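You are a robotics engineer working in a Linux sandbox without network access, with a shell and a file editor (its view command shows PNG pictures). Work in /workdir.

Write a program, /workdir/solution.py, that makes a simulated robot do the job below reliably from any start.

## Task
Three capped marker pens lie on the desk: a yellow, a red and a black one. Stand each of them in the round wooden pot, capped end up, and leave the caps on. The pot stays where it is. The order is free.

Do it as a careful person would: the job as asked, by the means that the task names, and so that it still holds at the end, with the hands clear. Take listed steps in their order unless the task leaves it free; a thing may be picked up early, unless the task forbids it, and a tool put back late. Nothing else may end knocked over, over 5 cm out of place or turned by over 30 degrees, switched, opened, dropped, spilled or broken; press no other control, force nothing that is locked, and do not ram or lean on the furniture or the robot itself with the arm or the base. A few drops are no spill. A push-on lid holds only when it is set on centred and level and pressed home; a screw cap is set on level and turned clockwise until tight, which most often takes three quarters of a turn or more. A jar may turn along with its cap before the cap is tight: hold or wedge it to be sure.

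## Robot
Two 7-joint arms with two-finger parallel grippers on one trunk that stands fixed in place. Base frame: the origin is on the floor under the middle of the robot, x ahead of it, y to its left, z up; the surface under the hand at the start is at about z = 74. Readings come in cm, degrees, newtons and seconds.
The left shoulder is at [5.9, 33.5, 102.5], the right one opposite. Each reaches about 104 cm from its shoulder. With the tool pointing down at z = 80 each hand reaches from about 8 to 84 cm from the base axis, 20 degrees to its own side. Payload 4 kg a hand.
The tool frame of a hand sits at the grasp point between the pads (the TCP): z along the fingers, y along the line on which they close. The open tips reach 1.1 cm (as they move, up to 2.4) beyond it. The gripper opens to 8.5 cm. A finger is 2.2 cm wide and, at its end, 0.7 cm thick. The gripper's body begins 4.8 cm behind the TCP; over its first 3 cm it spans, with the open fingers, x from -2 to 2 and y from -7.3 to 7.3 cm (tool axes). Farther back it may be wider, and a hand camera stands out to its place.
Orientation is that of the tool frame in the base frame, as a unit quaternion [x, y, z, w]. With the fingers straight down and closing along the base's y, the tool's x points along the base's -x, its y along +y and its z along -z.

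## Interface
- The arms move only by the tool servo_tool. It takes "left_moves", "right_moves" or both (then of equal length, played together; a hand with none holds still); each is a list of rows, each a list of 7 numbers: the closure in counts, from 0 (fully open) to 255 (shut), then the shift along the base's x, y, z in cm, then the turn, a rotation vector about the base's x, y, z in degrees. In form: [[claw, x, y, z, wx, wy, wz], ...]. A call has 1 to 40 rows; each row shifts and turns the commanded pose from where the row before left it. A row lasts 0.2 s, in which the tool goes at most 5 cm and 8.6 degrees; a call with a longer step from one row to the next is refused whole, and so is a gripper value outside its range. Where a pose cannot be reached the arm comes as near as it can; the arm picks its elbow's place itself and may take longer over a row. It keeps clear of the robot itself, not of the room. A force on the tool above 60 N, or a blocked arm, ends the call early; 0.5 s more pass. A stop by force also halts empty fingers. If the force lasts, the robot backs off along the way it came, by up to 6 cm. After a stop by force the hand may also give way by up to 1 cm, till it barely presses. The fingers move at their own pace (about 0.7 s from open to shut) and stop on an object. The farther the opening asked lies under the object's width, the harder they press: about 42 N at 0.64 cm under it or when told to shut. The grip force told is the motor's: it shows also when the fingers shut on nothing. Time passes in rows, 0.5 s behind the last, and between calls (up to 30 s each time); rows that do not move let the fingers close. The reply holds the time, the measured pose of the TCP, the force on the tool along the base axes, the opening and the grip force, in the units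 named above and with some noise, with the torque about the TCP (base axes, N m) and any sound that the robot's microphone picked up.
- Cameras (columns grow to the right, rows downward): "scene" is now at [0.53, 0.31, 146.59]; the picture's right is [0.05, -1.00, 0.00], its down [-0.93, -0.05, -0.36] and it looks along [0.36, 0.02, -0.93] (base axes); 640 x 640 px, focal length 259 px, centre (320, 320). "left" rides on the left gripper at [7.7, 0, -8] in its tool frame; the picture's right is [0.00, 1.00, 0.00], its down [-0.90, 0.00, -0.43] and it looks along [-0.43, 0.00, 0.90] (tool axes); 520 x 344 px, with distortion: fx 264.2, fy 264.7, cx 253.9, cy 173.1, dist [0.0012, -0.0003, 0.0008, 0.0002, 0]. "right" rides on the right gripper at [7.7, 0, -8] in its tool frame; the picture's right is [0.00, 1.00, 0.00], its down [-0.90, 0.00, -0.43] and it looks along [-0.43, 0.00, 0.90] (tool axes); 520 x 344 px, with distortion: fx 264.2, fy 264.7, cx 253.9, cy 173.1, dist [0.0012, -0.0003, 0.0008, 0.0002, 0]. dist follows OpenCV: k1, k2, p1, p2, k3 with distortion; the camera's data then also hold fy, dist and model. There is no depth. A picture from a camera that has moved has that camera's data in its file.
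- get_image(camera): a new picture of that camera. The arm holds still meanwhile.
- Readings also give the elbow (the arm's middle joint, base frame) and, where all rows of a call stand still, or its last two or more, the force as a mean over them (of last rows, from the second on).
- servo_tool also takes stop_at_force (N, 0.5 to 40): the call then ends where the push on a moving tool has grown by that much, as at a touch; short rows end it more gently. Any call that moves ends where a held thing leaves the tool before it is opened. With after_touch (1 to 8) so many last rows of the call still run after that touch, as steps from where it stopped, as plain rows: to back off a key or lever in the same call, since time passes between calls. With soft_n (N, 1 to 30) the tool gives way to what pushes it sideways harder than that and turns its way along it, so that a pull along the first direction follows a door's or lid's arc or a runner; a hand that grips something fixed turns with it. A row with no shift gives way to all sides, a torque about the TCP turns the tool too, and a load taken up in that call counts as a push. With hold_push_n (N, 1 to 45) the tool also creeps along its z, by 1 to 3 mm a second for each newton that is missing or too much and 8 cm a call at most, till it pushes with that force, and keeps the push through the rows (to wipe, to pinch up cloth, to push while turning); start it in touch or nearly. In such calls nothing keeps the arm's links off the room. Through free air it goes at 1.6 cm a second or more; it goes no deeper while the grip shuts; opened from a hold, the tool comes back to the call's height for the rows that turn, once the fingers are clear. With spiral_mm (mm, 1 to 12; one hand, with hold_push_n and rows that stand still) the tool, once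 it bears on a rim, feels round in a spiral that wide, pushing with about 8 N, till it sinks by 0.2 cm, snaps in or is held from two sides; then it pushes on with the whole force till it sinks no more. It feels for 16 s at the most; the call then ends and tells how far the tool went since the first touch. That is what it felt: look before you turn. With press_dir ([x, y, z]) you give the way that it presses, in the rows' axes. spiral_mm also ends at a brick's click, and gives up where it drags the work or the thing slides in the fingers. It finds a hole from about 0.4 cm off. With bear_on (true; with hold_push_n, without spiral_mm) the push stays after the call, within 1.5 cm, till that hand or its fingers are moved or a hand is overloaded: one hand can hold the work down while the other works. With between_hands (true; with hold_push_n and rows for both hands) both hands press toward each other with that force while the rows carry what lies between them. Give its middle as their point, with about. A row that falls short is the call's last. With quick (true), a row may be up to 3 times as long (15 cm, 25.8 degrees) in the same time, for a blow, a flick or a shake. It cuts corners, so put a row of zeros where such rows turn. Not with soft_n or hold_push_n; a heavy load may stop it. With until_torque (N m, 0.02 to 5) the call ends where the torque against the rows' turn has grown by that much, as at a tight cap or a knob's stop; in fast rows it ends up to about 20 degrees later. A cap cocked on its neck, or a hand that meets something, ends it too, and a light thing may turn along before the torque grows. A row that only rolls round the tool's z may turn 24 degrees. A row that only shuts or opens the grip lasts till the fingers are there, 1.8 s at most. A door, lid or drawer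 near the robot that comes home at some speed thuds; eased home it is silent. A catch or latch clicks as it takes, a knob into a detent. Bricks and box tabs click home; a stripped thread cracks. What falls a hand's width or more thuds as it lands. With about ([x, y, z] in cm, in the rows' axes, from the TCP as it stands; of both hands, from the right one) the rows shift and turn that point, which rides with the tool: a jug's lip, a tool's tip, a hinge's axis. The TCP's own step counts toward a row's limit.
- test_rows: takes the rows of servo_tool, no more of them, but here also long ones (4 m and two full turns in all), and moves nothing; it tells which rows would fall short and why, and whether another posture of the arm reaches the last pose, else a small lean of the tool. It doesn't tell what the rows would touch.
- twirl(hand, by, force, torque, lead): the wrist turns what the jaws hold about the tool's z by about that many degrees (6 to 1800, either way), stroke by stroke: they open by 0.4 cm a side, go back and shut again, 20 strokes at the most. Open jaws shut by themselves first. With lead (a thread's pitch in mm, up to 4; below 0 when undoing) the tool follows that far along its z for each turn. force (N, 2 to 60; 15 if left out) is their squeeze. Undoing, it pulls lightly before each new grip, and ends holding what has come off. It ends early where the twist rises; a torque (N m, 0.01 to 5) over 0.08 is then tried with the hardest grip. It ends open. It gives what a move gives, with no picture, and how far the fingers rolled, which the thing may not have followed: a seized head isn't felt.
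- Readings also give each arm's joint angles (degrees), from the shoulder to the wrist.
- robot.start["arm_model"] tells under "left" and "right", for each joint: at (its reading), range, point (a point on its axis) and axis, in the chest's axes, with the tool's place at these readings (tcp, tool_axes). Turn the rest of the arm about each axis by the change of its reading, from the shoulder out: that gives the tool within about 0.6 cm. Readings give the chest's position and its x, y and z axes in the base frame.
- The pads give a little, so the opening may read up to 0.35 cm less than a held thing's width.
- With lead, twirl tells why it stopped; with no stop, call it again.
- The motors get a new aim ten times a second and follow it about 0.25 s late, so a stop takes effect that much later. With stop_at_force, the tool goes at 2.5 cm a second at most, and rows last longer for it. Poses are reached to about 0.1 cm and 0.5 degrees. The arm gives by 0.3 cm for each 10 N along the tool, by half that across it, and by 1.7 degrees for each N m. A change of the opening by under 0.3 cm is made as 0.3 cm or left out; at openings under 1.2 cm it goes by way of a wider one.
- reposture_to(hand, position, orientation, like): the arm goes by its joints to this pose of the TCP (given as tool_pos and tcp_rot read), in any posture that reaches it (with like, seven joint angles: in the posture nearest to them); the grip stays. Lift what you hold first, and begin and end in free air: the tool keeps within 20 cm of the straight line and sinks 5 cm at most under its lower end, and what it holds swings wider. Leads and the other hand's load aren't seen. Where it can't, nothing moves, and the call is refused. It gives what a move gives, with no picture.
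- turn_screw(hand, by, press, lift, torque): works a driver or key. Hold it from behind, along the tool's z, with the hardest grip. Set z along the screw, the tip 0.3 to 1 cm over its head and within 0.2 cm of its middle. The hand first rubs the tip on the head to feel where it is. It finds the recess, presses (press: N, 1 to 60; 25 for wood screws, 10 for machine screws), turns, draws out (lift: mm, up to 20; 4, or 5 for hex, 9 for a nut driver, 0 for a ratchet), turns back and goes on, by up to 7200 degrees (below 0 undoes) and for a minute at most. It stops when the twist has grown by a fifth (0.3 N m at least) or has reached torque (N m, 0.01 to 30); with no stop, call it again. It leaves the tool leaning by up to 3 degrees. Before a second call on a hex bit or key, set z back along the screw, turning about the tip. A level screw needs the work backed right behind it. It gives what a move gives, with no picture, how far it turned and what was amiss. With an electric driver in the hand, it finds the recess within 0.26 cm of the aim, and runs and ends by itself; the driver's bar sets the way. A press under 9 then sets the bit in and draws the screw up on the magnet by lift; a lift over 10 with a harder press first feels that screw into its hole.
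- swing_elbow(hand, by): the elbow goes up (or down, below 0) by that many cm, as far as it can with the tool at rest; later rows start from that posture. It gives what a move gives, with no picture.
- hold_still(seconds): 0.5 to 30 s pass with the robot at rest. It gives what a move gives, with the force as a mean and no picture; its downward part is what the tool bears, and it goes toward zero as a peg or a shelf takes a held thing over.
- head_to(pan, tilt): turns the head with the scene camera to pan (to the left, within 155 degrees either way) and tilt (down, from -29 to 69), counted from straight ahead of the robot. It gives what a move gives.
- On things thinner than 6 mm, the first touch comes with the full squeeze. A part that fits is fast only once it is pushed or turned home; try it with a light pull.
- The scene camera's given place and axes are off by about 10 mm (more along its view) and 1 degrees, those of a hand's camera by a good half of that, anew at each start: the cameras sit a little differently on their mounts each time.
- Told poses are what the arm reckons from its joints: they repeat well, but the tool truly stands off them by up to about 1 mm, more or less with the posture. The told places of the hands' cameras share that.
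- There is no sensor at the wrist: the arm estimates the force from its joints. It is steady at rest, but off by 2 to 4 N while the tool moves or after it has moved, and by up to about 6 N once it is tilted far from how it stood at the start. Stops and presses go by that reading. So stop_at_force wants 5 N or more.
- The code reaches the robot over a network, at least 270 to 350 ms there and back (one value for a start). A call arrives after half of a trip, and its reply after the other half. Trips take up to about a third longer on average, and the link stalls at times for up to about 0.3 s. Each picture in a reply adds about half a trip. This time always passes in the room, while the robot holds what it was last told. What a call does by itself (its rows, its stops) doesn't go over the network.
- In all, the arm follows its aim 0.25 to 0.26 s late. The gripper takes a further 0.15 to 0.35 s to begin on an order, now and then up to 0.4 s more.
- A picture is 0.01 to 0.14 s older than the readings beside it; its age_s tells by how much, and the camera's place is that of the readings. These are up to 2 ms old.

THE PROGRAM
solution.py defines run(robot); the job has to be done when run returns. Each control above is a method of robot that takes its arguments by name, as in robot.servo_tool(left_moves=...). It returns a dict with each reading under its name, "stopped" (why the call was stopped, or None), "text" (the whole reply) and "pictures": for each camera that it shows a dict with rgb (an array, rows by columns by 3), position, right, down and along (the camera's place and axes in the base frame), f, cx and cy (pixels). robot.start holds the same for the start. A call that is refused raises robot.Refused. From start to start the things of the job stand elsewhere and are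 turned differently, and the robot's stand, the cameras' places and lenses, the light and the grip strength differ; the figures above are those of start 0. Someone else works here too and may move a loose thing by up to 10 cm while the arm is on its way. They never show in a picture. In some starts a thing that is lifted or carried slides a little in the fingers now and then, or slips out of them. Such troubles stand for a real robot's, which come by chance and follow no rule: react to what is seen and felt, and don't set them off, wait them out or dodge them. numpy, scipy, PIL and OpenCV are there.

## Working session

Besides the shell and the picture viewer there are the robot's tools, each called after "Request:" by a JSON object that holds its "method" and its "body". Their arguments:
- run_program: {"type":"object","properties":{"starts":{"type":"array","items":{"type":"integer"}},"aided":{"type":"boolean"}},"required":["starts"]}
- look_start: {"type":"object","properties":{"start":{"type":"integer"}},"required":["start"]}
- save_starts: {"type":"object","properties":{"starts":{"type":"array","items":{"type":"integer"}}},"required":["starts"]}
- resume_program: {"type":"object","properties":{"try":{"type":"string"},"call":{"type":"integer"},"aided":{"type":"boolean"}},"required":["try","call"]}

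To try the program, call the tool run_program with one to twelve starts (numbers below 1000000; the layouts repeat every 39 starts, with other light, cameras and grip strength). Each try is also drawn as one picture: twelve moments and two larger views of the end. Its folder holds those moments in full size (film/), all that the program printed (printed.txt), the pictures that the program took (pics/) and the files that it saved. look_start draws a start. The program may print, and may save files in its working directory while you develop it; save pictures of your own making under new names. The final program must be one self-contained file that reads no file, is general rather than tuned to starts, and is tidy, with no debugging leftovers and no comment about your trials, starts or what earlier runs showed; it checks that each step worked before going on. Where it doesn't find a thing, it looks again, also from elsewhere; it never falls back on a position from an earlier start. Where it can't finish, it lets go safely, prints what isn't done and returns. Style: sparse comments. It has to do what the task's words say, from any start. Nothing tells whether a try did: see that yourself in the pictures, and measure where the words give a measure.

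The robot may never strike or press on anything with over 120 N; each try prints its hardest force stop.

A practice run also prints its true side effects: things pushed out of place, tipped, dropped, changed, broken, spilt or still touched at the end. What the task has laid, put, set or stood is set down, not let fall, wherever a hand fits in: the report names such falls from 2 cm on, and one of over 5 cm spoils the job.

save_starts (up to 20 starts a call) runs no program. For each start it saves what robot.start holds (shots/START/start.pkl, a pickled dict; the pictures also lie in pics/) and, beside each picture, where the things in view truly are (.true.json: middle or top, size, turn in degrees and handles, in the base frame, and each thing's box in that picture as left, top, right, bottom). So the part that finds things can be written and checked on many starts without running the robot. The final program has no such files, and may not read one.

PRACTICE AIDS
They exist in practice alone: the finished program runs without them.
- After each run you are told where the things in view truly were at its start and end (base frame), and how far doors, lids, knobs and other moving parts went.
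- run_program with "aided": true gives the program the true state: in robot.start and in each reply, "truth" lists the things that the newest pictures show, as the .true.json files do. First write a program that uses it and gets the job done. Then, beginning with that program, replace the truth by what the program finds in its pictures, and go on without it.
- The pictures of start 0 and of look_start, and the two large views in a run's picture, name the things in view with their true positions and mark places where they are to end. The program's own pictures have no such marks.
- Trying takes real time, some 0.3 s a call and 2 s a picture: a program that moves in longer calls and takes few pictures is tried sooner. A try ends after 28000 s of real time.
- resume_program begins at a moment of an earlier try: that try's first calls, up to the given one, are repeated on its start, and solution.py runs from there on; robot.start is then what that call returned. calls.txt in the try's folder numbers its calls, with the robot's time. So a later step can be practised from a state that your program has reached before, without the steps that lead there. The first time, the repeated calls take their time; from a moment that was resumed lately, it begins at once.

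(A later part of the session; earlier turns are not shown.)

View /workdir/v/m0.png

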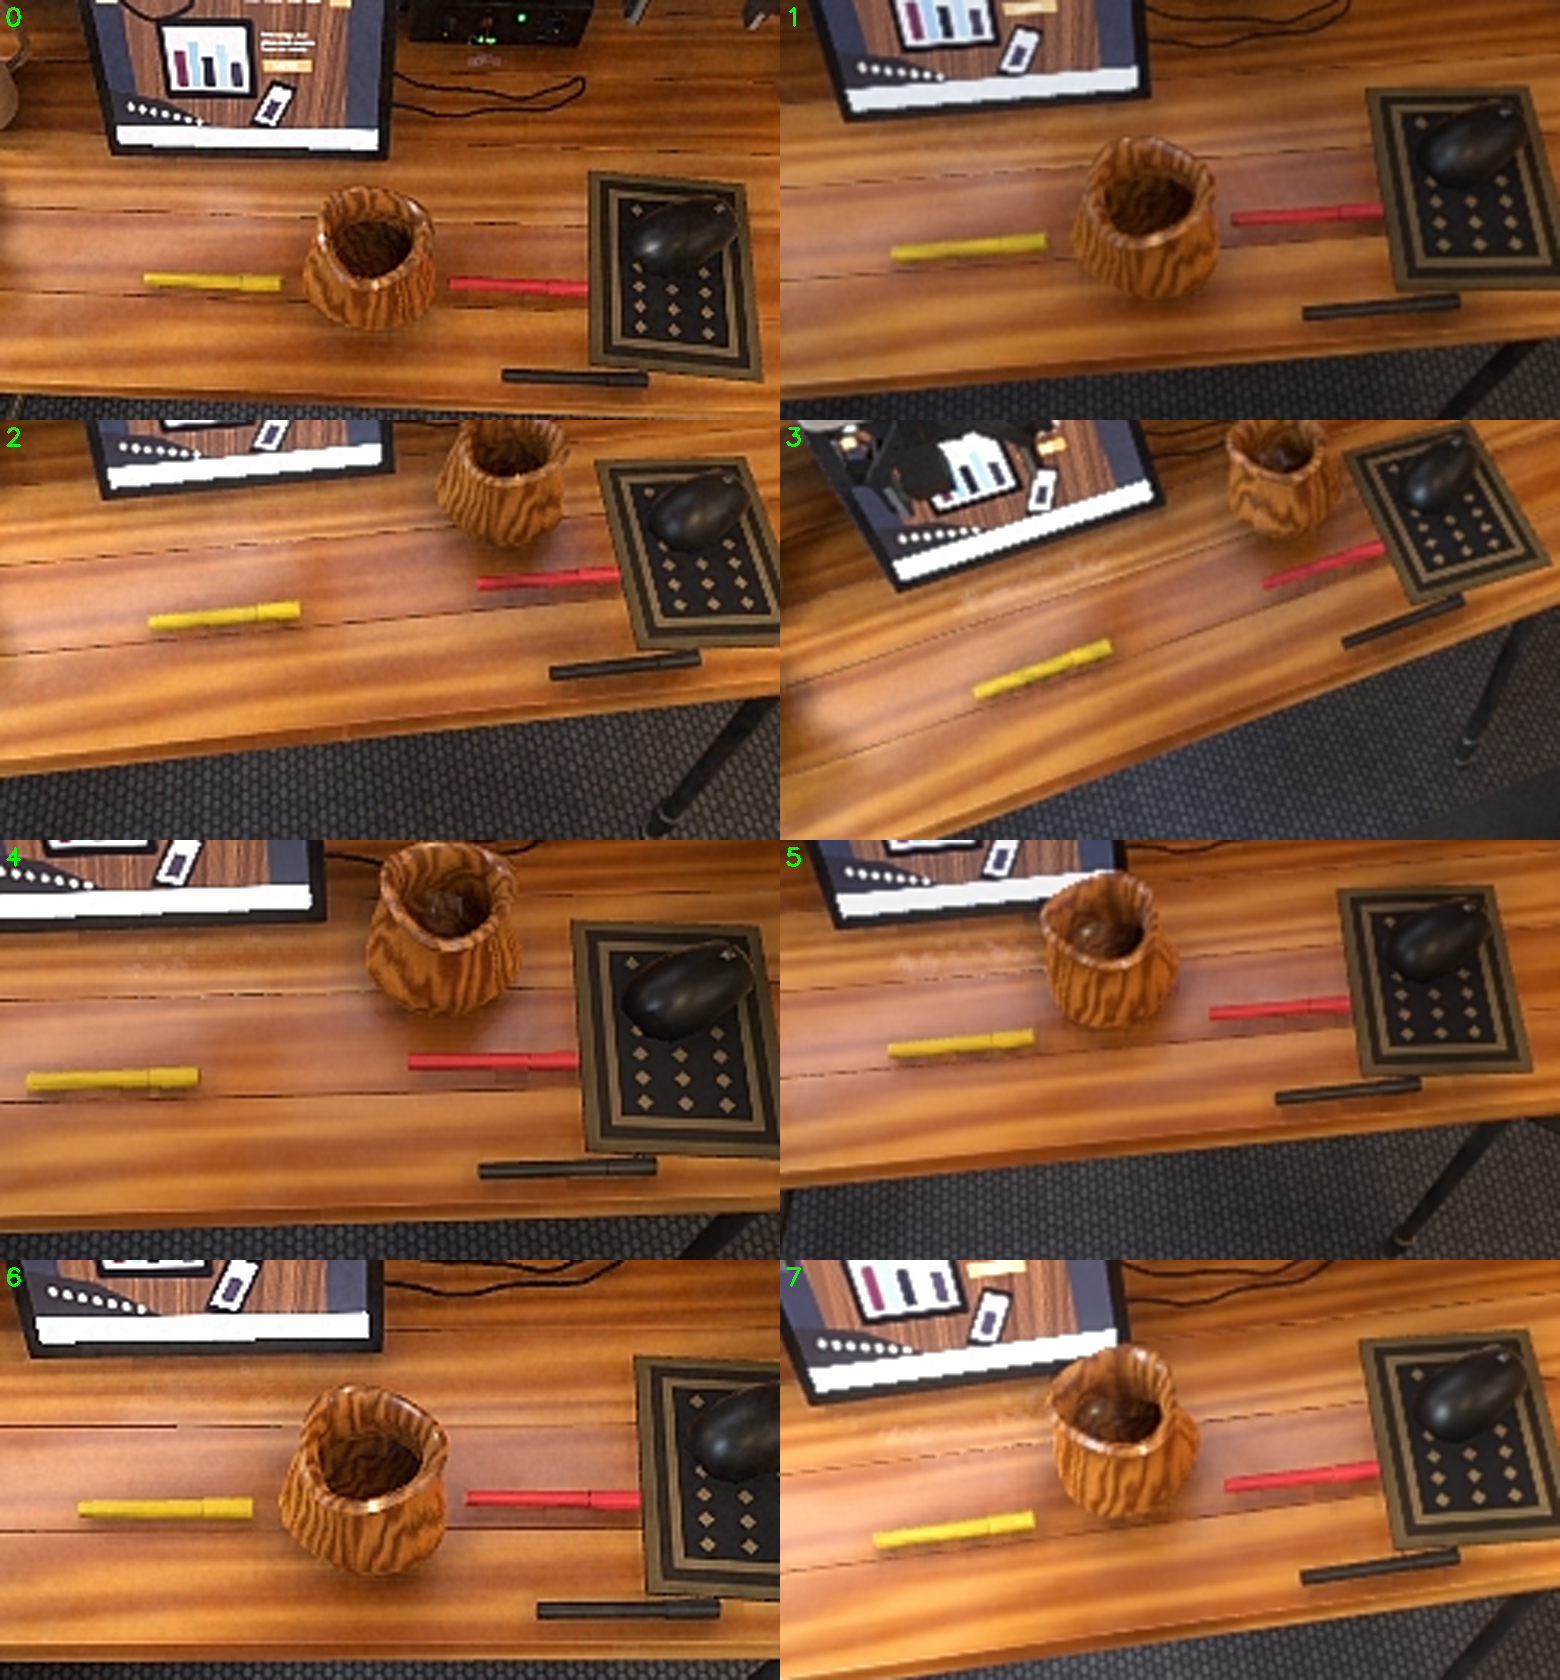

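```bash
cd /workdir; cat > kin.py <<'E'
import numpy as np, pickle
from scipy.spatial.transform import Rotation as Rot
def rotv(v): return Rot.from_rotvec(v).as_matrix()
class Chain:
    def __init__(s,start,hand):
        m=start['arm_model'][hand]
        s.at=np.array(m['at']); s.rng=np.array(m['range'])
        s.pt=np.array(m['point'])+start['chest position']; s.ax=np.array(m['axis']); s.ax/=np.linalg.norm(s.ax,axis=1)[:,None]
        s.tcp=np.array(m['tcp'])+start['chest position']; s.R=Rot.from_matrix(np.array(m['tool_axes']).T).as_matrix()
    def fk(s,q):
        R=np.eye(3);t=np.zeros(3);P=[];A=[]
        for i in range(7):
            p=R@s.pt[i]+t;a=R@s.ax[i];P.append(p);A.append(a)
            D=rotv(a*np.radians(q[i]-s.at[i]));R=D@R;t=D@(t-p)+p
        return R@s.tcp+t,R@s.R,np.array(P),np.array(A)
    def ik(s,p,R,q0,n=100):
        q=np.array(q0,float)
        for _ in range(n):
            x,Q,P,A=s.fk(q)
            e=np.r_[(p-x)/30,Rot.from_matrix(R@Q.T).as_rotvec()]
            if np.linalg.norm(e)<1e-4: break
            J=np.vstack([np.cross(A,x-P).T/30,A.T])
            d=J.T@np.linalg.solve(J@J.T+1e-3*np.eye(6),e)
            q+=np.degrees(d*min(1,0.3/np.abs(d).max()))
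        return (q+180)%360-180,np.linalg.norm(e)
def frame(z,x):
    z=np.array(z,float);z/=np.linalg.norm(z);x=np.array(x,float);x-=z*(x@z);x/=np.linalg.norm(x)
    return np.c_[x,np.cross(z,x),z]
if __name__=='__main__':
    np.set_printoptions(precision=1,suppress=True)
    for st in range(40):
        d=pickle.load(open(f'shots/{st}/start.pkl','rb')); print(st,d['left_joint angles'],d['right_joint angles'])
    d=pickle.load(open('shots/0/start.pkl','rb'))
    for h in ['left','right']:
        c=Chain(d,h); x,R,P,A=c.fk(np.zeros(7)); print(h,x);print(R);print(P);print(A)
E
python3 kin.py; python3 - <<'E'
import pickle,cv2,numpy as np
t=[]
for s,box in [(2,(150,100,350,300)),(13,(200,100,400,300)),(37,(30,100,230,300))]:
    d=pickle.load(open(f'/workdir/shots/{s}/start.pkl','rb')); im=d['pictures']['scene']['rgb'][box[1]:box[3],box[0]:box[2]]
    t.append(cv2.resize(im,None,fx=2.5,fy=2.5,interpolation=cv2.INTER_CUBIC))
cv2.imwrite('/workdir/v/a.png',np.hstack(t)[:,:,::-1])
E
```

```text
0 [-7.1, 30.5, -43.5, 78.0, 20.9, 79.5, 143.9] [-32.1, 35.2, -70.3, 91.1, 33.7, 77.8, 137.8]
1 [6.6, 18.9, -29.5, 82.0, 9.3, 81.4, 143.8] [25.7, 32.3, 52.4, 77.9, -25.3, 82.0, -154.2]
2 [18.9, 23.5, -21.6, 74.9, 8.5, 83.2, 140.0] [24.6, 21.2, 50.9, 93.1, -17.1, 73.9, -150.8]
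3 [19.8, 24.6, -20.5, 79.6, 8.7, 77.2, 139.5] [38.8, 29.0, 66.9, 89.8, -27.1, 79.1, -149.3]
4 [4.4, 31.1, -28.8, 78.2, 14.9, 74.4, 146.2] [-31.4, 33.8, -73.6, 82.7, 32.3, 87.1, 139.1]
5 [-3.5, 35.0, -42.8, 80.3, 24.0, 73.9, 139.3] [-26.3, 34.6, -56.6, 83.4, 29.1, 77.5, 148.1]
6 [10.9, 20.3, -26.6, 80.0, 9.0, 81.7, 142.6] [-35.1, 39.4, -64.9, 82.3, 35.6, 80.5, 149.7]
7 [1.5, 21.3, -37.8, 85.0, 13.2, 78.1, 139.9] [-26.5, 26.7, -54.5, 90.3, 22.3, 74.6, 148.9]
8 [2.6, 33.9, -35.6, 76.2, 19.6, 76.0, 141.6] [-20.6, 28.7, -50.4, 90.2, 22.9, 72.0, 146.5]
9 [-1.0, 31.2, -35.6, 79.5, 18.2, 75.0, 144.8] [-44.4, 33.3, -83.8, 86.7, 33.1, 89.3, 141.4]
10 [19.1, 23.5, -20.5, 78.3, 8.2, 79.6, 140.4] [22.5, 28.9, 62.7, 79.5, -25.5, 86.6, -141.3]
11 [19.7, 24.2, -21.6, 74.6, 8.7, 82.8, 139.4] [-51.7, 36.3, -91.4, 91.4, 36.3, 89.7, 139.7]
12 [-27.9, 27.0, -58.9, 85.8, 23.2, 80.4, 147.9] [-20.3, 36.6, -53.8, 84.3, 30.0, 74.2, 143.8]
13 [6.2, 34.3, -30.5, 77.0, 17.4, 73.3, 142.6] [-35.8, 38.4, -79.6, 89.6, 38.0, 83.9, 134.3]
14 [-26.4, 39.8, -62.5, 87.3, 36.0, 74.9, 140.0] [-16.0, 31.5, -49.1, 88.7, 24.8, 71.1, 142.9]
15 [-6.5, 26.8, -37.8, 78.2, 16.3, 80.5, 149.1] [-21.4, 33.3, -61.8, 82.6, 29.4, 81.3, 139.2]
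16 [7.1, 35.3, -31.1, 76.0, 18.1, 73.6, 141.4] [40.6, 24.9, 68.3, 92.5, -23.5, 78.7, -149.4]
17 [26.2, 23.2, -11.7, 72.7, 4.6, 84.5, 142.6] [-51.8, 36.5, -91.6, 91.7, 36.6, 89.6, 139.5]
18 [5.2, 32.8, -30.9, 76.4, 16.9, 75.3, 143.7] [-26.7, 32.0, -67.0, 81.2, 29.3, 85.5, 140.8]
19 [-15.2, 27.4, -46.2, 83.7, 19.8, 77.3, 147.8] [-39.1, 32.3, -78.6, 84.0, 31.5, 89.0, 141.7]
20 [-3.6, 27.3, -31.8, 84.2, 14.7, 72.6, 150.3] [-19.1, 33.1, -54.1, 89.3, 27.8, 71.9, 140.5]
21 [-9.9, 25.7, -37.0, 85.2, 15.7, 74.3, 151.4] [-31.8, 36.6, -75.6, 85.9, 35.4, 84.7, 135.8]
22 [22.7, 27.8, -19.0, 82.4, 9.2, 71.2, 137.4] [9.1, 38.3, 50.8, 76.3, -29.3, 78.7, -139.0]
23 [20.0, 23.4, -20.2, 74.6, 7.9, 83.4, 140.5] [-30.3, 34.9, -58.2, 90.8, 30.9, 71.7, 146.6]
24 [-6.5, 14.9, -37.3, 89.3, 9.2, 78.8, 148.3] [-30.2, 39.5, -61.2, 79.9, 34.4, 80.3, 149.2]
25 [11.7, 21.0, -26.6, 79.4, 9.3, 81.8, 141.9] [-33.5, 39.6, -63.2, 82.3, 35.3, 79.6, 149.5]
26 [-1.7, 21.8, -43.3, 82.0, 15.1, 82.1, 138.2] [-21.0, 33.0, -61.9, 80.8, 29.0, 83.0, 139.6]
27 [10.6, 35.4, -28.9, 71.2, 16.7, 77.3, 141.5] [39.0, 36.9, 75.4, 93.5, -36.6, 78.5, -138.8]
28 [11.9, 36.1, -28.5, 69.3, 16.7, 78.6, 140.9] [-35.4, 39.5, -64.7, 83.0, 35.7, 79.9, 149.7]
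29 [2.3, 33.8, -35.2, 77.6, 19.4, 74.6, 142.0] [-40.6, 38.5, -83.5, 91.1, 38.5, 85.1, 134.9]
30 [2.5, 34.6, -34.7, 79.3, 19.8, 72.2, 141.5] [-24.0, 31.2, -64.1, 79.2, 27.9, 86.4, 141.7]
31 [4.9, 35.0, -34.3, 75.4, 19.5, 75.4, 140.9] [-40.0, 38.6, -83.1, 91.2, 38.5, 84.9, 134.9]
32 [-8.0, 33.0, -44.9, 82.8, 23.6, 73.9, 141.2] [-24.3, 31.4, -63.8, 80.5, 27.9, 85.0, 141.6]
33 [4.3, 32.7, -34.7, 70.5, 18.2, 82.0, 143.0] [-40.1, 39.3, -69.5, 83.3, 36.8, 82.4, 150.2]
34 [-24.8, 37.6, -70.4, 84.1, 35.4, 82.9, 134.1] [-17.2, 31.6, -55.6, 81.0, 26.0, 80.8, 141.6]
35 [1.9, 31.0, -29.1, 83.6, 15.5, 69.4, 147.0] [-38.5, 39.3, -68.4, 82.4, 36.5, 82.5, 150.0]
36 [-3.0, 31.0, -41.0, 73.4, 19.9, 82.7, 143.7] [-22.4, 27.8, -52.5, 88.2, 22.5, 75.2, 147.4]
37 [3.5, 30.6, -28.6, 79.4, 14.7, 73.7, 147.1] [-41.5, 32.1, -71.2, 86.9, 30.6, 82.8, 149.1]
38 [-14.3, 25.8, -45.3, 78.7, 18.1, 82.7, 149.6] [-35.3, 39.3, -63.3, 84.2, 35.3, 78.2, 150.1]
39 [5.5, 33.3, -33.0, 72.2, 17.7, 79.5, 142.7] [-35.0, 37.2, -78.4, 87.8, 36.5, 84.8, 135.5]
left [  6.   32.9 206.9]
[[-1.  0. -0.]
 [-0. -1. -0.]
 [-0. -0.  1.]]
[[  6.   33.   89.6]
 [  6.   33.5 102.5]
 [  6.   34.2 123.5]
 [  6.   33.5 144.6]
 [  6.   32.9 165.4]
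 [  6.   32.9 176. ]
 [  6.   32.9 192.7]]
[[ 0.  0. -1.]
 [-0.  1.  0.]
 [ 0. -0.  1.]
 [-0.  1.  0.]
 [ 0. -0.  1.]
 [-0.  1.  0.]
 [-0. -0.  1.]]
right [  6.  -32.9 206.9]
[[-1.  0.  0.]
 [-0. -1.  0.]
 [ 0.  0.  1.]]
[[  6.  -33.   89.6]
 [  6.  -33.5 102.5]
 [  6.  -34.2 123.5]
 [  6.  -33.5 144.6]
 [  6.  -32.9 165.4]
 [  6.  -32.9 176. ]
 [  6.  -32.9 192.7]]
[[ 0.  0.  1.]
 [-0.  1.  0.]
 [ 0.  0. -1.]
 [-0.  1. -0.]
 [ 0. -0. -1.]
 [-0.  1. -0.]
 [-0. -0. -1.]]
```

View /workdir/v/a.png

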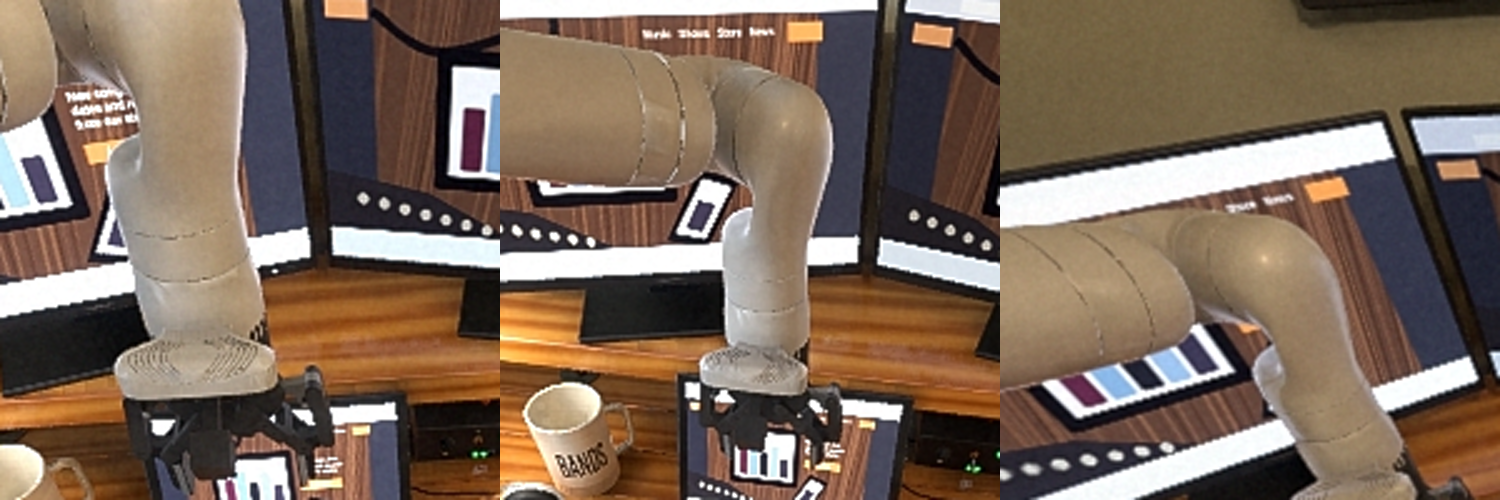

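```bash
cd /workdir; cat > base.py <<'E'
import numpy as np, pickle, cv2
from scipy.spatial.transform import Rotation as Rot
np.set_printoptions(precision=2,suppress=True,linewidth=200)
def frame(z,x):
    z=np.array(z,float);z/=np.linalg.norm(z);x=np.array(x,float);x-=z*(x@z);x/=np.linalg.norm(x)
    return np.c_[x,np.cross(z,x),z]
def ori(tilt,az,roll=0):
    # tool z leans toward azimuth az; roll 0 = camera underneath
    t,a=np.radians([tilt,az]); z=np.array([np.sin(t)*np.cos(a),np.sin(t)*np.sin(a),-np.cos(t)])
    x=np.array([-np.cos(t)*np.cos(a),-np.cos(t)*np.sin(a),-np.sin(t)])
    return frame(z,x)@Rot.from_euler('z',roll,degrees=True).as_matrix()
class B:
    def __init__(s,robot):
        s.r=robot; s.last=dict(robot.start); s.claw={'left':0,'right':0}; s.shots=[]
    def call(s,name,**k):
        o=getattr(s.r,name)(**k); s.last.update(o); return o
    def pose(s,h): return np.array(s.last[h+'_tool_pos']),Rot.from_quat(s.last[h+'_tcp_rot']).as_matrix()
    def rows(s,h,p,R,step=4,turn=8):
        p0,R0=s.pose(h); R=R0 if R is None else R; p=p0 if p is None else np.array(p,float)
        w=np.degrees(Rot.from_matrix(R@R0.T).as_rotvec()); d=p-p0
        n=int(max(1,np.ceil(np.linalg.norm(d)/step),np.ceil(np.linalg.norm(w)/turn)))
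        return [[s.claw[h],*map(float,d/n),*map(float,w/n)]]*n
    def go(s,h,p=None,R=None,step=4,turn=8,**k):
        o=s.call('servo_tool',**{h+'_moves':s.rows(h,p,R,step,turn)},**k)
        q,Q=s.pose(h)
        print('go',h,q,'err',None if p is None else q-p,None if R is None else round(np.degrees(Rot.from_matrix(Q@R.T).magnitude()),2),o['stopped'],o[h+'_joint angles'],'F',o[h+'_contact_force'],'t',o['time_s'],list(o.get('pictures',{})))
        return o
    def grip(s,h,c):
        s.claw[h]=c; o=s.call('servo_tool',**{h+'_moves':[[c,0,0,0,0,0,0]]}); print('grip',c,o[h+'_finger_gap'],o[h+'_grip_force'],o['time_s']); return o
    def shot(s,cam,tag=''):
        o=s.call('get_image',camera=cam); p=dict(o['pictures'][cam]); p['cam']=cam; p['tag']=tag
        p['state']={k:v for k,v in s.last.items() if k not in('pictures','text','arm_model')}
        s.shots.append(p); return p
    def save(s): pickle.dump(s.shots,open('shots.pkl','wb'))
E
cat base.py > solution.py; cat >> solution.py <<'E'
def run(robot):
    b=B(robot)
    o=b.go('left',[35,35,108]); print(o['text'])
    b.go('right',[35,-35,108])
    o=b.call('head_to',pan=0,tilt=58); print(o['text'],list(o['pictures']))
    b.shot('scene','clear')
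    print(b.shots[-1]['state'])
    for p,R in [([36,-15,100],ori(25,0)),([36,-5,100],ori(25,0)),([36,5,100],ori(25,0)),([38,-2,100],ori(25,60)),([40,-2,98],ori(0,0)),([32,-22,90],ori(10,60))]:
        b.go('right',p,R); b.shot('right')
    o=robot.test_rows(right_moves=[[0,0,0,0,0,0,-120]]); print(o['text'],o.keys())
    o=robot.test_rows(right_moves=[[0,0,0,0,0,0,170]]); print(o['text'])
    b.go('right',[33,-24,88],ori(0,-90)); b.shot('right')
    b.go('right',[33,-24,88],ori(40,90,180)); b.shot('right'); b.shot('scene')
    for c in [100,150,200,255]:
        b.grip('right',c); b.shot('right')
    b.go('right',[35,-10,100],ori(0,0)); 
    b.go('left',[35,12,105],ori(70,-90)); b.shot('left')
    b.go('right',[35,-10,100],ori(0,-90)); b.shot('left')
    b.grip('right',200); b.shot('left')
    b.save()
E
```

```text
(no output)
```

Request:
{"method": "run_program", "body": {"starts": [0], "aided": true}}

```text
start 0: the program ran to its end; ended at 51 s after 38 calls; force stops 0; side effects: none; picture: runs/004_start0/film.png
truly, at the start (base frame, cm): marker pen middle [35.0, 15.9, 74.7], turned 0.0 degrees; pen pot top [36.0, -1.1, 75.2], turned 80.0 degrees; marker pen middle [35.8, -15.5, 74.7], turned -1.0 degrees; marker pen middle [25.9, -20.6, 74.7], turned 0.0 degrees; tablet power button middle [59.2, 23.7, 94.1], slid to -0.0 (shut 0.0, open 0.1); tablet computer middle [55.7, 12.7, 84.1], turned -89.0 degrees; computer mouse middle [42.4, -34.1, 76.5], turned -150.0 degrees; far screen middle [71.2, 31.7, 113.6], turned -74.0 degrees; near screen middle [71.7, -23.5, 113.6], turned -103.0 degrees; toy elephant middle [70.4, -18.4, 84.7], turned -70.0 degrees; marker cap middle [35.7, -21.4, 74.8], turned -1.0 degrees; mouse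 mat middle [38.4, -32.6, 74.1], turned -4.0 degrees; audio interface monitor knob middle [66.1, -21.0, 78.2], turned to 135.0 degrees (shut 0.0, open 270.0); audio interface phantom switch middle [65.6, -13.5, 78.0], turned to -0.0 degrees (shut 0.0, open 50.0); interface lead middle [60.8, -10.3, 74.5]; audio interface gain knob middle [66.1, -9.0, 78.2], turned to 0.0 degrees (shut 0.0, open 270.0)
truly, at the end (base frame, cm): marker pen middle [35.0, 15.9, 74.7], turned 0.0 degrees; pen pot top [36.0, -1.1, 75.2], turned 80.0 degrees; marker pen middle [35.8, -15.5, 74.7], turned -1.0 degrees; marker pen middle [25.9, -20.6, 74.7], turned 0.0 degrees; burl pen pot middle [36.0, -1.1, 79.1], turned 80.0 degrees; marker cap middle [35.7, -21.4, 74.8], turned -1.0 degrees; marker cap middle [35.0, 10.0, 74.8], turned 0.0 degrees; tablet computer middle [55.7, 12.7, 84.1], turned -89.0 degrees; marker cap middle [25.9, -26.5, 74.8], turned 0.0 degrees; mouse mat middle [38.4, -32.6, 74.1], turned -4.0 degrees; computer mouse middle [42.4, -34.1, 76.5], turned -150.0 degrees; interface lead middle [60.8, -10.3, 74.5]; audio interface phantom switch middle [65.6, -13.5, 78.0], turned to -0.0 degrees (shut 0.0, open 50.0); audio interface monitor knob middle [66.1, -21.0, 78.2], turned to 135.0 degrees (shut 0.0, open 270.0); toy elephant middle [70.4, -18.4, 84.7], turned -70.0 degrees; near screen middle [71.7, -23.5, 113.6], turned -103.0 degrees
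truly, parts that move: tablet power button slides from 0 (shut) to 1 (open) mm: -0 at the start, -0 to -0 on the way, -0 at the end; audio interface monitor knob turns from 0 (shut) to 270 (open) degrees: 135 at the start, 135 to 135 on the way, 135 at the end; audio interface phantom switch turns from 0 (shut) to 50 (open) degrees: -0 at the start, -0 to -0 on the way, -0 at the end; audio interface gain knob turns from 0 (shut) to 270 (open) degrees: 0 at the start, 0 to 0 on the way, 0 at the end
mputer', 'centre': [55.7, 12.7, 84.1], 'size': [31.0, 11.1, 20.1], 'yaw': -89.0, 'tilt': 0, 'foot_top_z': [74.0, 94.1]}, {'name': 'marker cap', 'centre': [35.0, 10.0, 74.8], 'size': [1.6, 1.6, 4.0], 'yaw': 0.0, 'tilt': 89, 'foot_top_z': [74.0, 75.7]}, {'name': 'three-way outlet splitter', 'centre': [60.2, -51.9, 75.4], 'size': [13.1, 4.4, 2.8], 'yaw': 8.0, 'tilt': 0, 'foot_top_z': [74.0, 76.8]}], "left joints allow a turn about the tool's z of": [70.0, -360.0], "right joints allow a turn about the tool's z of": [360.0, -70.0], 'taken': ''}
go right [ 35.98 -15.04  99.87] err [-0.02 -0.04 -0.13] 0.21 None [-83.5, 2.3, -127.3, 123.2, 28.0, 43.1, 118.2] F [-0.5, 0.2, 1.0] t 9.2 []
go right [ 36.02  -4.89 100.04] err [0.02 0.11 0.04] 0.47 None [-85.4, -11.4, -133.7, 112.0, 15.8, 44.6, 120.3] F [-1.0, -0.5, -1.0] t 11.3 []
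go right [36.    4.98 99.97] err [ 0.   -0.02 -0.03] 0.26 None [-87.8, -23.1, -138.7, 97.1, 6.8, 50.8, 121.3] F [0.4, -1.4, 0.3] t 13.2 []
go right [ 37.3    0.24 100.03] err [-0.7   2.24  0.03] 19.47 None [-130.4, -7.9, -174.5, 112.7, 1.4, 34.8, 175.2] F [0.2, -1.3, 0.3] t 16.1 []
go right [40.07 -1.93 98.03] err [0.07 0.07 0.03] 0.43 None [-124.4, -25.2, -155.7, 88.3, -11.0, 68.6, 150.9] F [-1.4, -1.3, -0.5] t 18.6 []
go right [ 36.43 -10.64  94.54] err [ 4.43 11.36  4.54] 34.49 None [-143.4, -13.2, -175.0, 111.8, -1.6, 50.6, 175.2] F [0.2, 0.7, 0.6] t 21.0 []
every row is in reach dict_keys(['stopped', 'text', 'every row is in reach', 'truth', 'pictures'])
right hand would fall short: row 1 (row 1: joint 3, 7 at its end (1 is at the shoulder); short by 0.1 cm and 170.0 degrees; another posture of the arm reaches the last pose)
go right [ 32.96 -24.02  87.88] err [-0.04 -0.02 -0.12] 0.3 None [-126.6, -17.2, -132.2, 128.5, -19.0, 41.3, 97.8] F [0.6, 0.1, -0.7] t 26.0 []
go right [ 33.08 -24.    88.06] err [0.08 0.   0.06] 0.2 None [-175.0, -29.1, -138.5, 132.7, -54.4, 69.1, 168.0] F [1.9, -1.3, 1.1] t 28.7 []
grip 100 5.24 0.1 31.2
grip 150 3.52 0.0 33.1
grip 200 1.8 0.1 35.2
grip 255 0.0 31.5 37.3
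go right [35.   -9.95 99.98] err [ 0.    0.05 -0.02] 0.34 None [-119.6, -13.3, -148.2, 101.9, -7.8, 66.9, 154.1] F [-0.1, -1.3, -0.5] t 41.2 []
go left [ 35.05  12.06 104.96] err [ 0.05  0.06 -0.04] 0.39 None [-34.3, 110.2, -150.8, 128.5, 69.8, 79.0, 175.9] F [1.8, 0.2, -1.5] t 45.0 []
go right [35.   -9.9  99.99] err [ 0.    0.1  -0.01] 0.23 None [-107.9, -16.0, -132.8, 101.4, -12.6, 68.3, 68.9] F [0.1, 0.5, -0.2] t 48.7 []
grip 200 1.8 0.1 50.8
```

```bash
cd /workdir; ls runs/004_start0 runs/004_start0/pics | head -60; head -c 3000 runs/004_start0/printed.txt; cat > show.py <<'E'
import pickle,cv2,numpy as np,sys
def sheet(ims,cols,fn,scale=1):
    h=max(i.shape[0] for i in ims);w=max(i.shape[1] for i in ims)
    ims=[np.pad(i,((0,h-i.shape[0]),(0,w-i.shape[1]),(0,0))) for i in ims]
    while len(ims)%cols: ims.append(np.zeros_like(ims[0]))
    m=np.vstack([np.hstack(ims[i:i+cols]) for i in range(0,len(ims),cols)])
    cv2.imwrite(fn,cv2.resize(m,None,fx=scale,fy=scale,interpolation=cv2.INTER_CUBIC if scale>1 else cv2.INTER_AREA)[:,:,::-1])
if __name__=='__main__':
    S=pickle.load(open(sys.argv[1]+'/shots.pkl','rb'))
    idx=eval(sys.argv[2]) if len(sys.argv)>2 else range(len(S))
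    ims=[]
    for i in idx:
        im=S[i]['rgb'].copy(); cv2.putText(im,f"{i} {S[i].get('tag','')}",(5,20),0,0.6,(0,255,0),2); ims.append(im)
    sheet(ims,int(sys.argv[3]) if len(sys.argv)>3 else 3,'v/a.png',float(sys.argv[4]) if len(sys.argv)>4 else 1)
E
python3 show.py runs/004_start0 "[1,2,3,4,5,7,8,11,12,14,15,16]"
```

```text
runs/004_start0:
calls.txt
film
film.png
pics
printed.txt
shots.pkl
solution.py

runs/004_start0/pics:
000_left.json
000_left.png
000_right.json
000_right.png
000_scene.json
000_scene.png
005_scene.json
005_scene.png
007_right.json
007_right.png
009_right.json
009_right.png
012_right.json
012_right.png
014_right.json
014_right.png
017_right.json
017_right.png
019_right.json
019_right.png
024_right.json
024_right.png
026_right.json
026_right.png
027_scene.json
027_scene.png
029_right.json
029_right.png
031_right.json
031_right.png
034_right.json
034_right.png
036_right.json
036_right.png
040_left.json
040_left.png
043_left.json
043_left.png
045_left.json
045_left.png
go left [ 34.99  35.06 108.04] err [-0.01  0.06  0.04] None None [-95.4, 9.2, -99.7, 101.3, 9.2, 80.3, 174.0] F [-1.8, -1.2, -2.1] t 3.3 []
time_s: 3.3
left_tool_pos: [34.99, 35.06, 108.04]
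left_tcp_rot: [-0.001, 1.0, 0.0, 0.001]
left_contact_force: [-1.8, -1.2, -2.1]
left_wrist_torque: [0.26, -0.31, 0.13]
left_finger_gap: 8.52
left_grip_force: 0.1
left_joint angles: [-95.4, 9.2, -99.7, 101.3, 9.2, 80.3, 174.0]
left_elbow: [4.1, 39.01, 144.11]
right_tool_pos: [48.1, -25.31, 100.0]
right_tcp_rot: [0.0, 1.0, 0.0, 0.0]
right_contact_force: [-0.6, -0.9, 0.5]
right_wrist_torque: [0.33, -0.12, 0.09]
right_finger_gap: 8.52
right_grip_force: 0.1
right_joint angles: [-32.1, 35.2, -70.2, 91.1, 33.7, 77.8, 137.8]
right_elbow: [25.6, -46.41, 137.2]
left joints allow a turn about the tool's z of: [70.0, -360.0]
chest position: [0.01, 0.0, 102.48]
chest axes: [[1.0, 0.0, 0.0], [0.0, 1.0, 0.0], [0.0, 0.0, 1.0]]
head pan, tilt: [2.9, 68.8]
go right [ 35.   -35.01 108.02] err [ 0.   -0.01  0.02] None None [-83.4, 22.2, -104.1, 101.4, 21.6, 84.2, 156.1] F [0.4, 0.4, 1.2] t 5.2 []
time_s: 6.6
left_tool_pos: [34.97, 35.03, 108.02]
left_tcp_rot: [0.0, 1.0, 0.0, 0.001]
left_contact_force: [-1.5, -0.8, -0.9]
left_wrist_torque: [0.18, -0.18, 0.1]
left_finger_gap: 8.52
left_grip_force: 0.1
left_joint angles: [-95.3, 9.1, -99.6, 101.3, 9.1, 80.3, 174.0]
left_elbow: [4.2, 38.9, 144.1]
right_tool_pos: [35.01, -35.02, 108.02]
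right_tcp_rot: [0.0, 1.0, 0.0, 0.001]
right_contact_force: [0.2, -0.2, 0.3]
right_wrist_torque: [-0.05, -0.07, 0.01]
right_finger_gap: 8.52
right_grip_force: 0.0
right_joint angles: [-82.8, 22.1, -103.5, 101.2, 21.5, 84.5, 156.1]
right_elbow: [6.61, -48.31, 141.7]
chest position: [0.01, 0.0, 102.48]
chest axes: [[1.0, 0.0, 0.0], [0.0, 1.0, 0.0], [0.0, 0.0, 1.0]]
head pan, tilt: [0.0, 58.1] []
{'stopped': None, 'time_s': 6.6, 'left_tool_pos': [34.97, 35.03, 108.02], 'left_tcp_rot': [0.0, 1.0, 0.0, 0.001], 'left_contact_force': [-1.5, -0.8, -0.9], 'left_wrist_torque': [0.18, -0.18, 0.1], 'left_finger_gap': 8.52, 'left_grip_force': 0.1, 'left_joint angles': [-95.3, 9.1, -99.6, 101.3, 9.1, 80.3, 174.0], 'left_elbow': [4.2, 38.9, 144.1], 'right_tool_pos': [35.01, -35.02, 108.02], 'right_tcp_rot': [0.0, 1.0, 0.0, 0.001], 'right_contact_force': [0.2, -0.2, 0.3], 'right_wrist_torque': [-0.05, -0.07, 0.01], 'right_finger_gap': 8.52, 'right_grip_force': 0.0, 'right_joint angles': [-82.8, 22.1, -103.5, 101.2, 21.5, 84.5, 156.1], 'right_elbow': [6.61, -48.31, 141.7], 'chest position': [0.01, 0.0, 102.48], 'chest axes': [[1.0, 0.0, 0.0], [0.0, 1.0, 0.0], [0.0, 0.0, 1.0]], 'head pan, tilt': [0.0, 58.1], 'truth': [{'name': 'marker pen', 'centre': [35.0, 15.9, 74.7], 'size': [1.4, 1.3, 12.2], 'yaw': 0.0, 'tilt': 89, 'foot_top_z': [74.0, 75.5]}, {'name': 'pen pot', 'top': [36.0, -1.1, 75.2], 'size': [7.6, 7.6], 'yaw': 80.0}, {'name': 'marker pen', 'centre': [35.8, -15.5, 74.7], 'size': [1.4, 1.3, 12.2], 'yaw': -1.0, 'tilt': 90, 'foot_top_z': [73.8, 75.7]}, {'name': 'mar
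```

View /workdir/v/a.png

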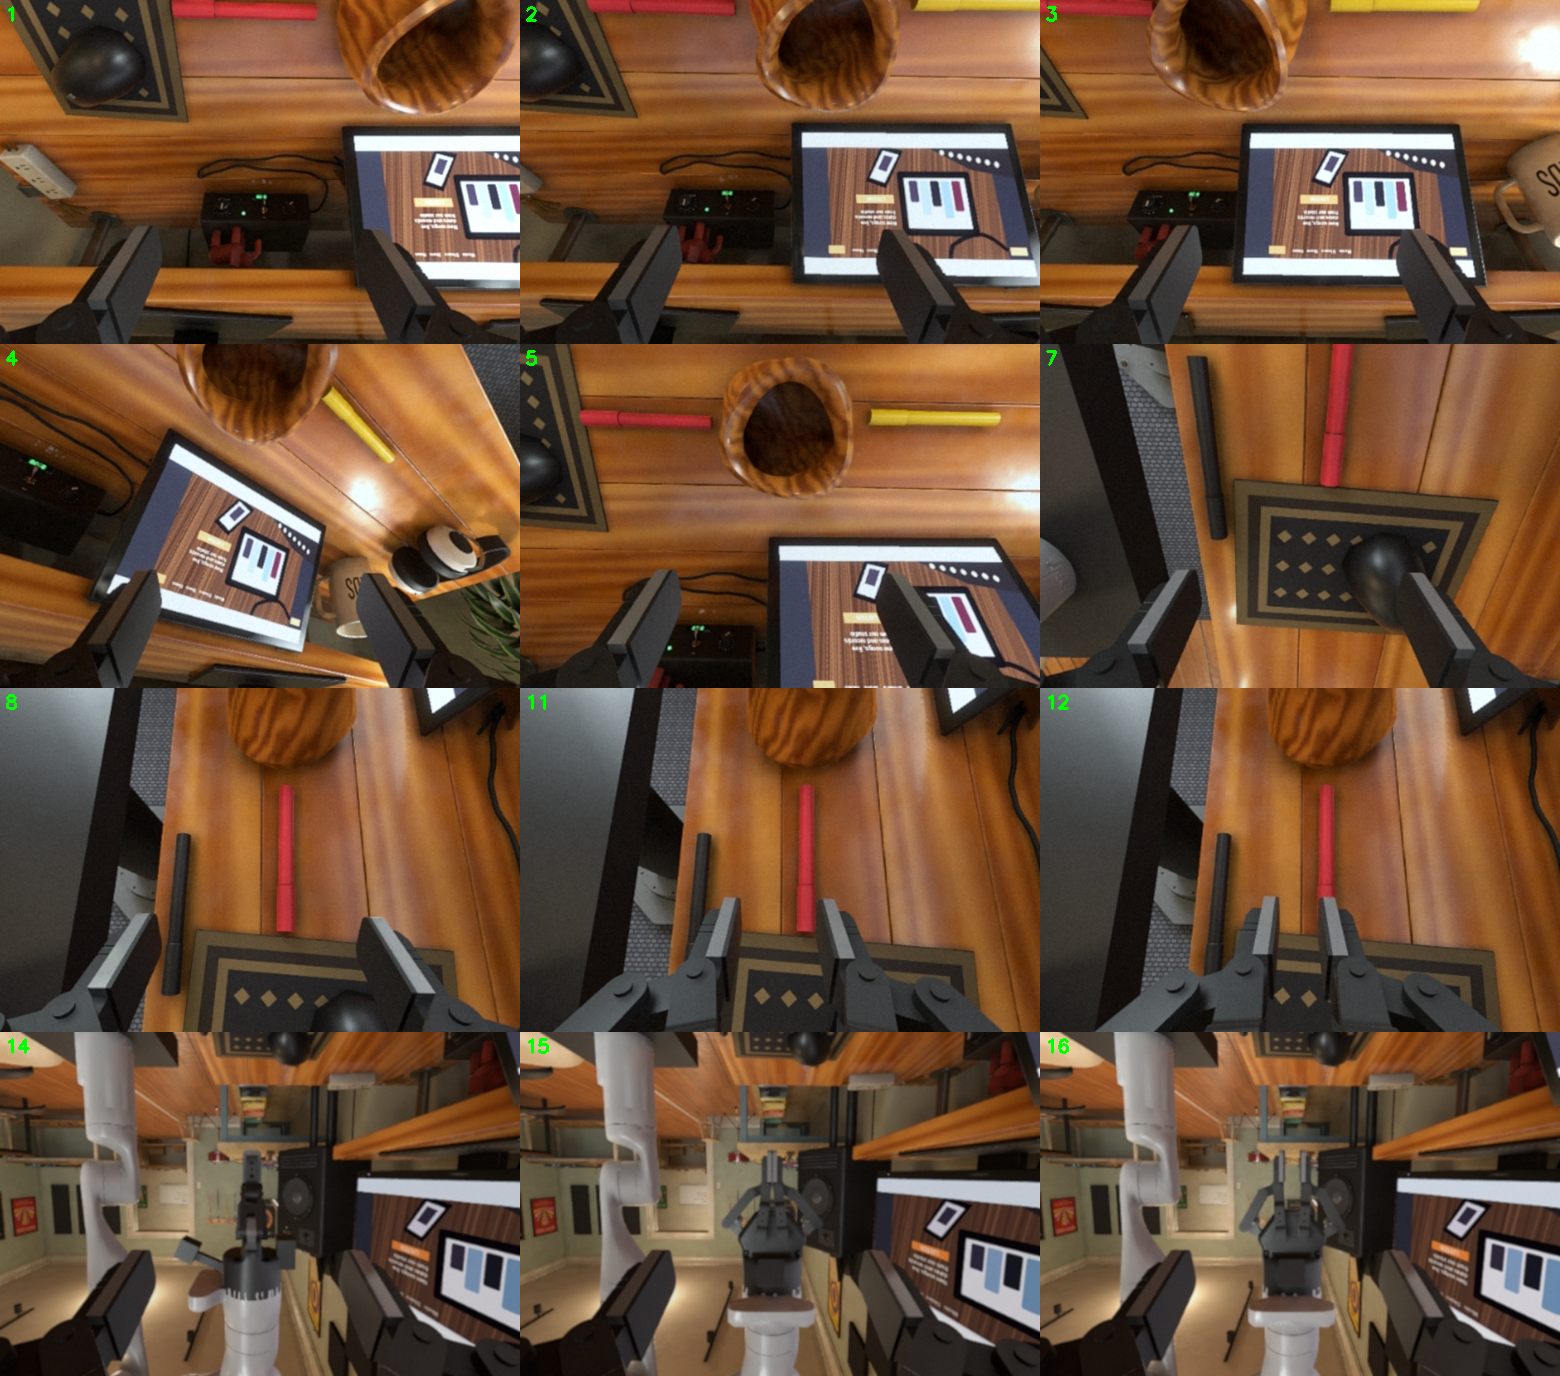

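```bash
cd /workdir; python3 - <<'E'
import pickle,cv2,numpy as np
from scipy.spatial.transform import Rotation as Rot
from show import sheet
S=pickle.load(open('runs/004_start0/shots.pkl','rb'))
ims=[]
for i,ax in [(14,0),(16,1)]:
    p=S[i];st=p['state'];t=np.array(st['right_tool_pos']);R=Rot.from_quat(st['right_tcp_rot']).as_matrix()
    k=30;a,b=np.meshgrid(np.arange(-12*k,12*k)/k,np.arange(-22*k,4*k)/k)
    P=t+a[...,None]*R[:,ax]+b[...,None]*R[:,2]
    d=P-p['position'];z=d@p['along'];u=p['cx']+p['f']*(d@p['right'])/z;v=p['cy']+p['f']*(d@p['down'])/z
    im=cv2.remap(p['rgb'],u.astype('f4'),v.astype('f4'),cv2.INTER_CUBIC)
    im=(255*(im/255.)**0.6).astype('u1')
    for c in range(-12,12,2): 
        for e in range(-22,4,2): cv2.circle(im,((c+12)*k,(e+22)*k),2,(0,255,0) if c and e else (255,0,0),-1)
    ims.append(im)
sheet(ims,2,'v/a.png')
E
python3 show.py runs/004_start0 "[0,9]" 2 1 && mv v/a.png v/b.png; python3 - <<'E'
import pickle,cv2,numpy as np,os
os.chdir('/workdir')
from scipy.spatial.transform import Rotation as Rot
import sys; sys.path.insert(0,'.')
from show import sheet
S=pickle.load(open('runs/004_start0/shots.pkl','rb'))
ims=[]
for i,ax in [(14,0),(16,1)]:
    p=S[i];st=p['state'];t=np.array(st['right_tool_pos']);R=Rot.from_quat(st['right_tcp_rot']).as_matrix()
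    k=25;a,b=np.meshgrid(np.arange(-12*k,12*k)/k,np.arange(-22*k,4*k)/k)
    P=t+a[...,None]*R[:,ax]+b[...,None]*R[:,2]
    d=P-p['position'];z=d@p['along'];u=p['cx']+p['f']*(d@p['right'])/z;v=p['cy']+p['f']*(d@p['down'])/z
    im=cv2.remap(p['rgb'],u.astype('f4'),v.astype('f4'),cv2.INTER_CUBIC)
    im=(255*(im/255.)**0.6).astype('u1')
    for c in range(-12,12,2): 
        for e in range(-22,4,2): cv2.circle(im,((c+12)*k,(e+22)*k),2,(0,255,0) if c and e else (255,0,0),-1)
    ims.append(im)
sheet(ims,2,'v/a.png')
E
```

```text
(no output)
```

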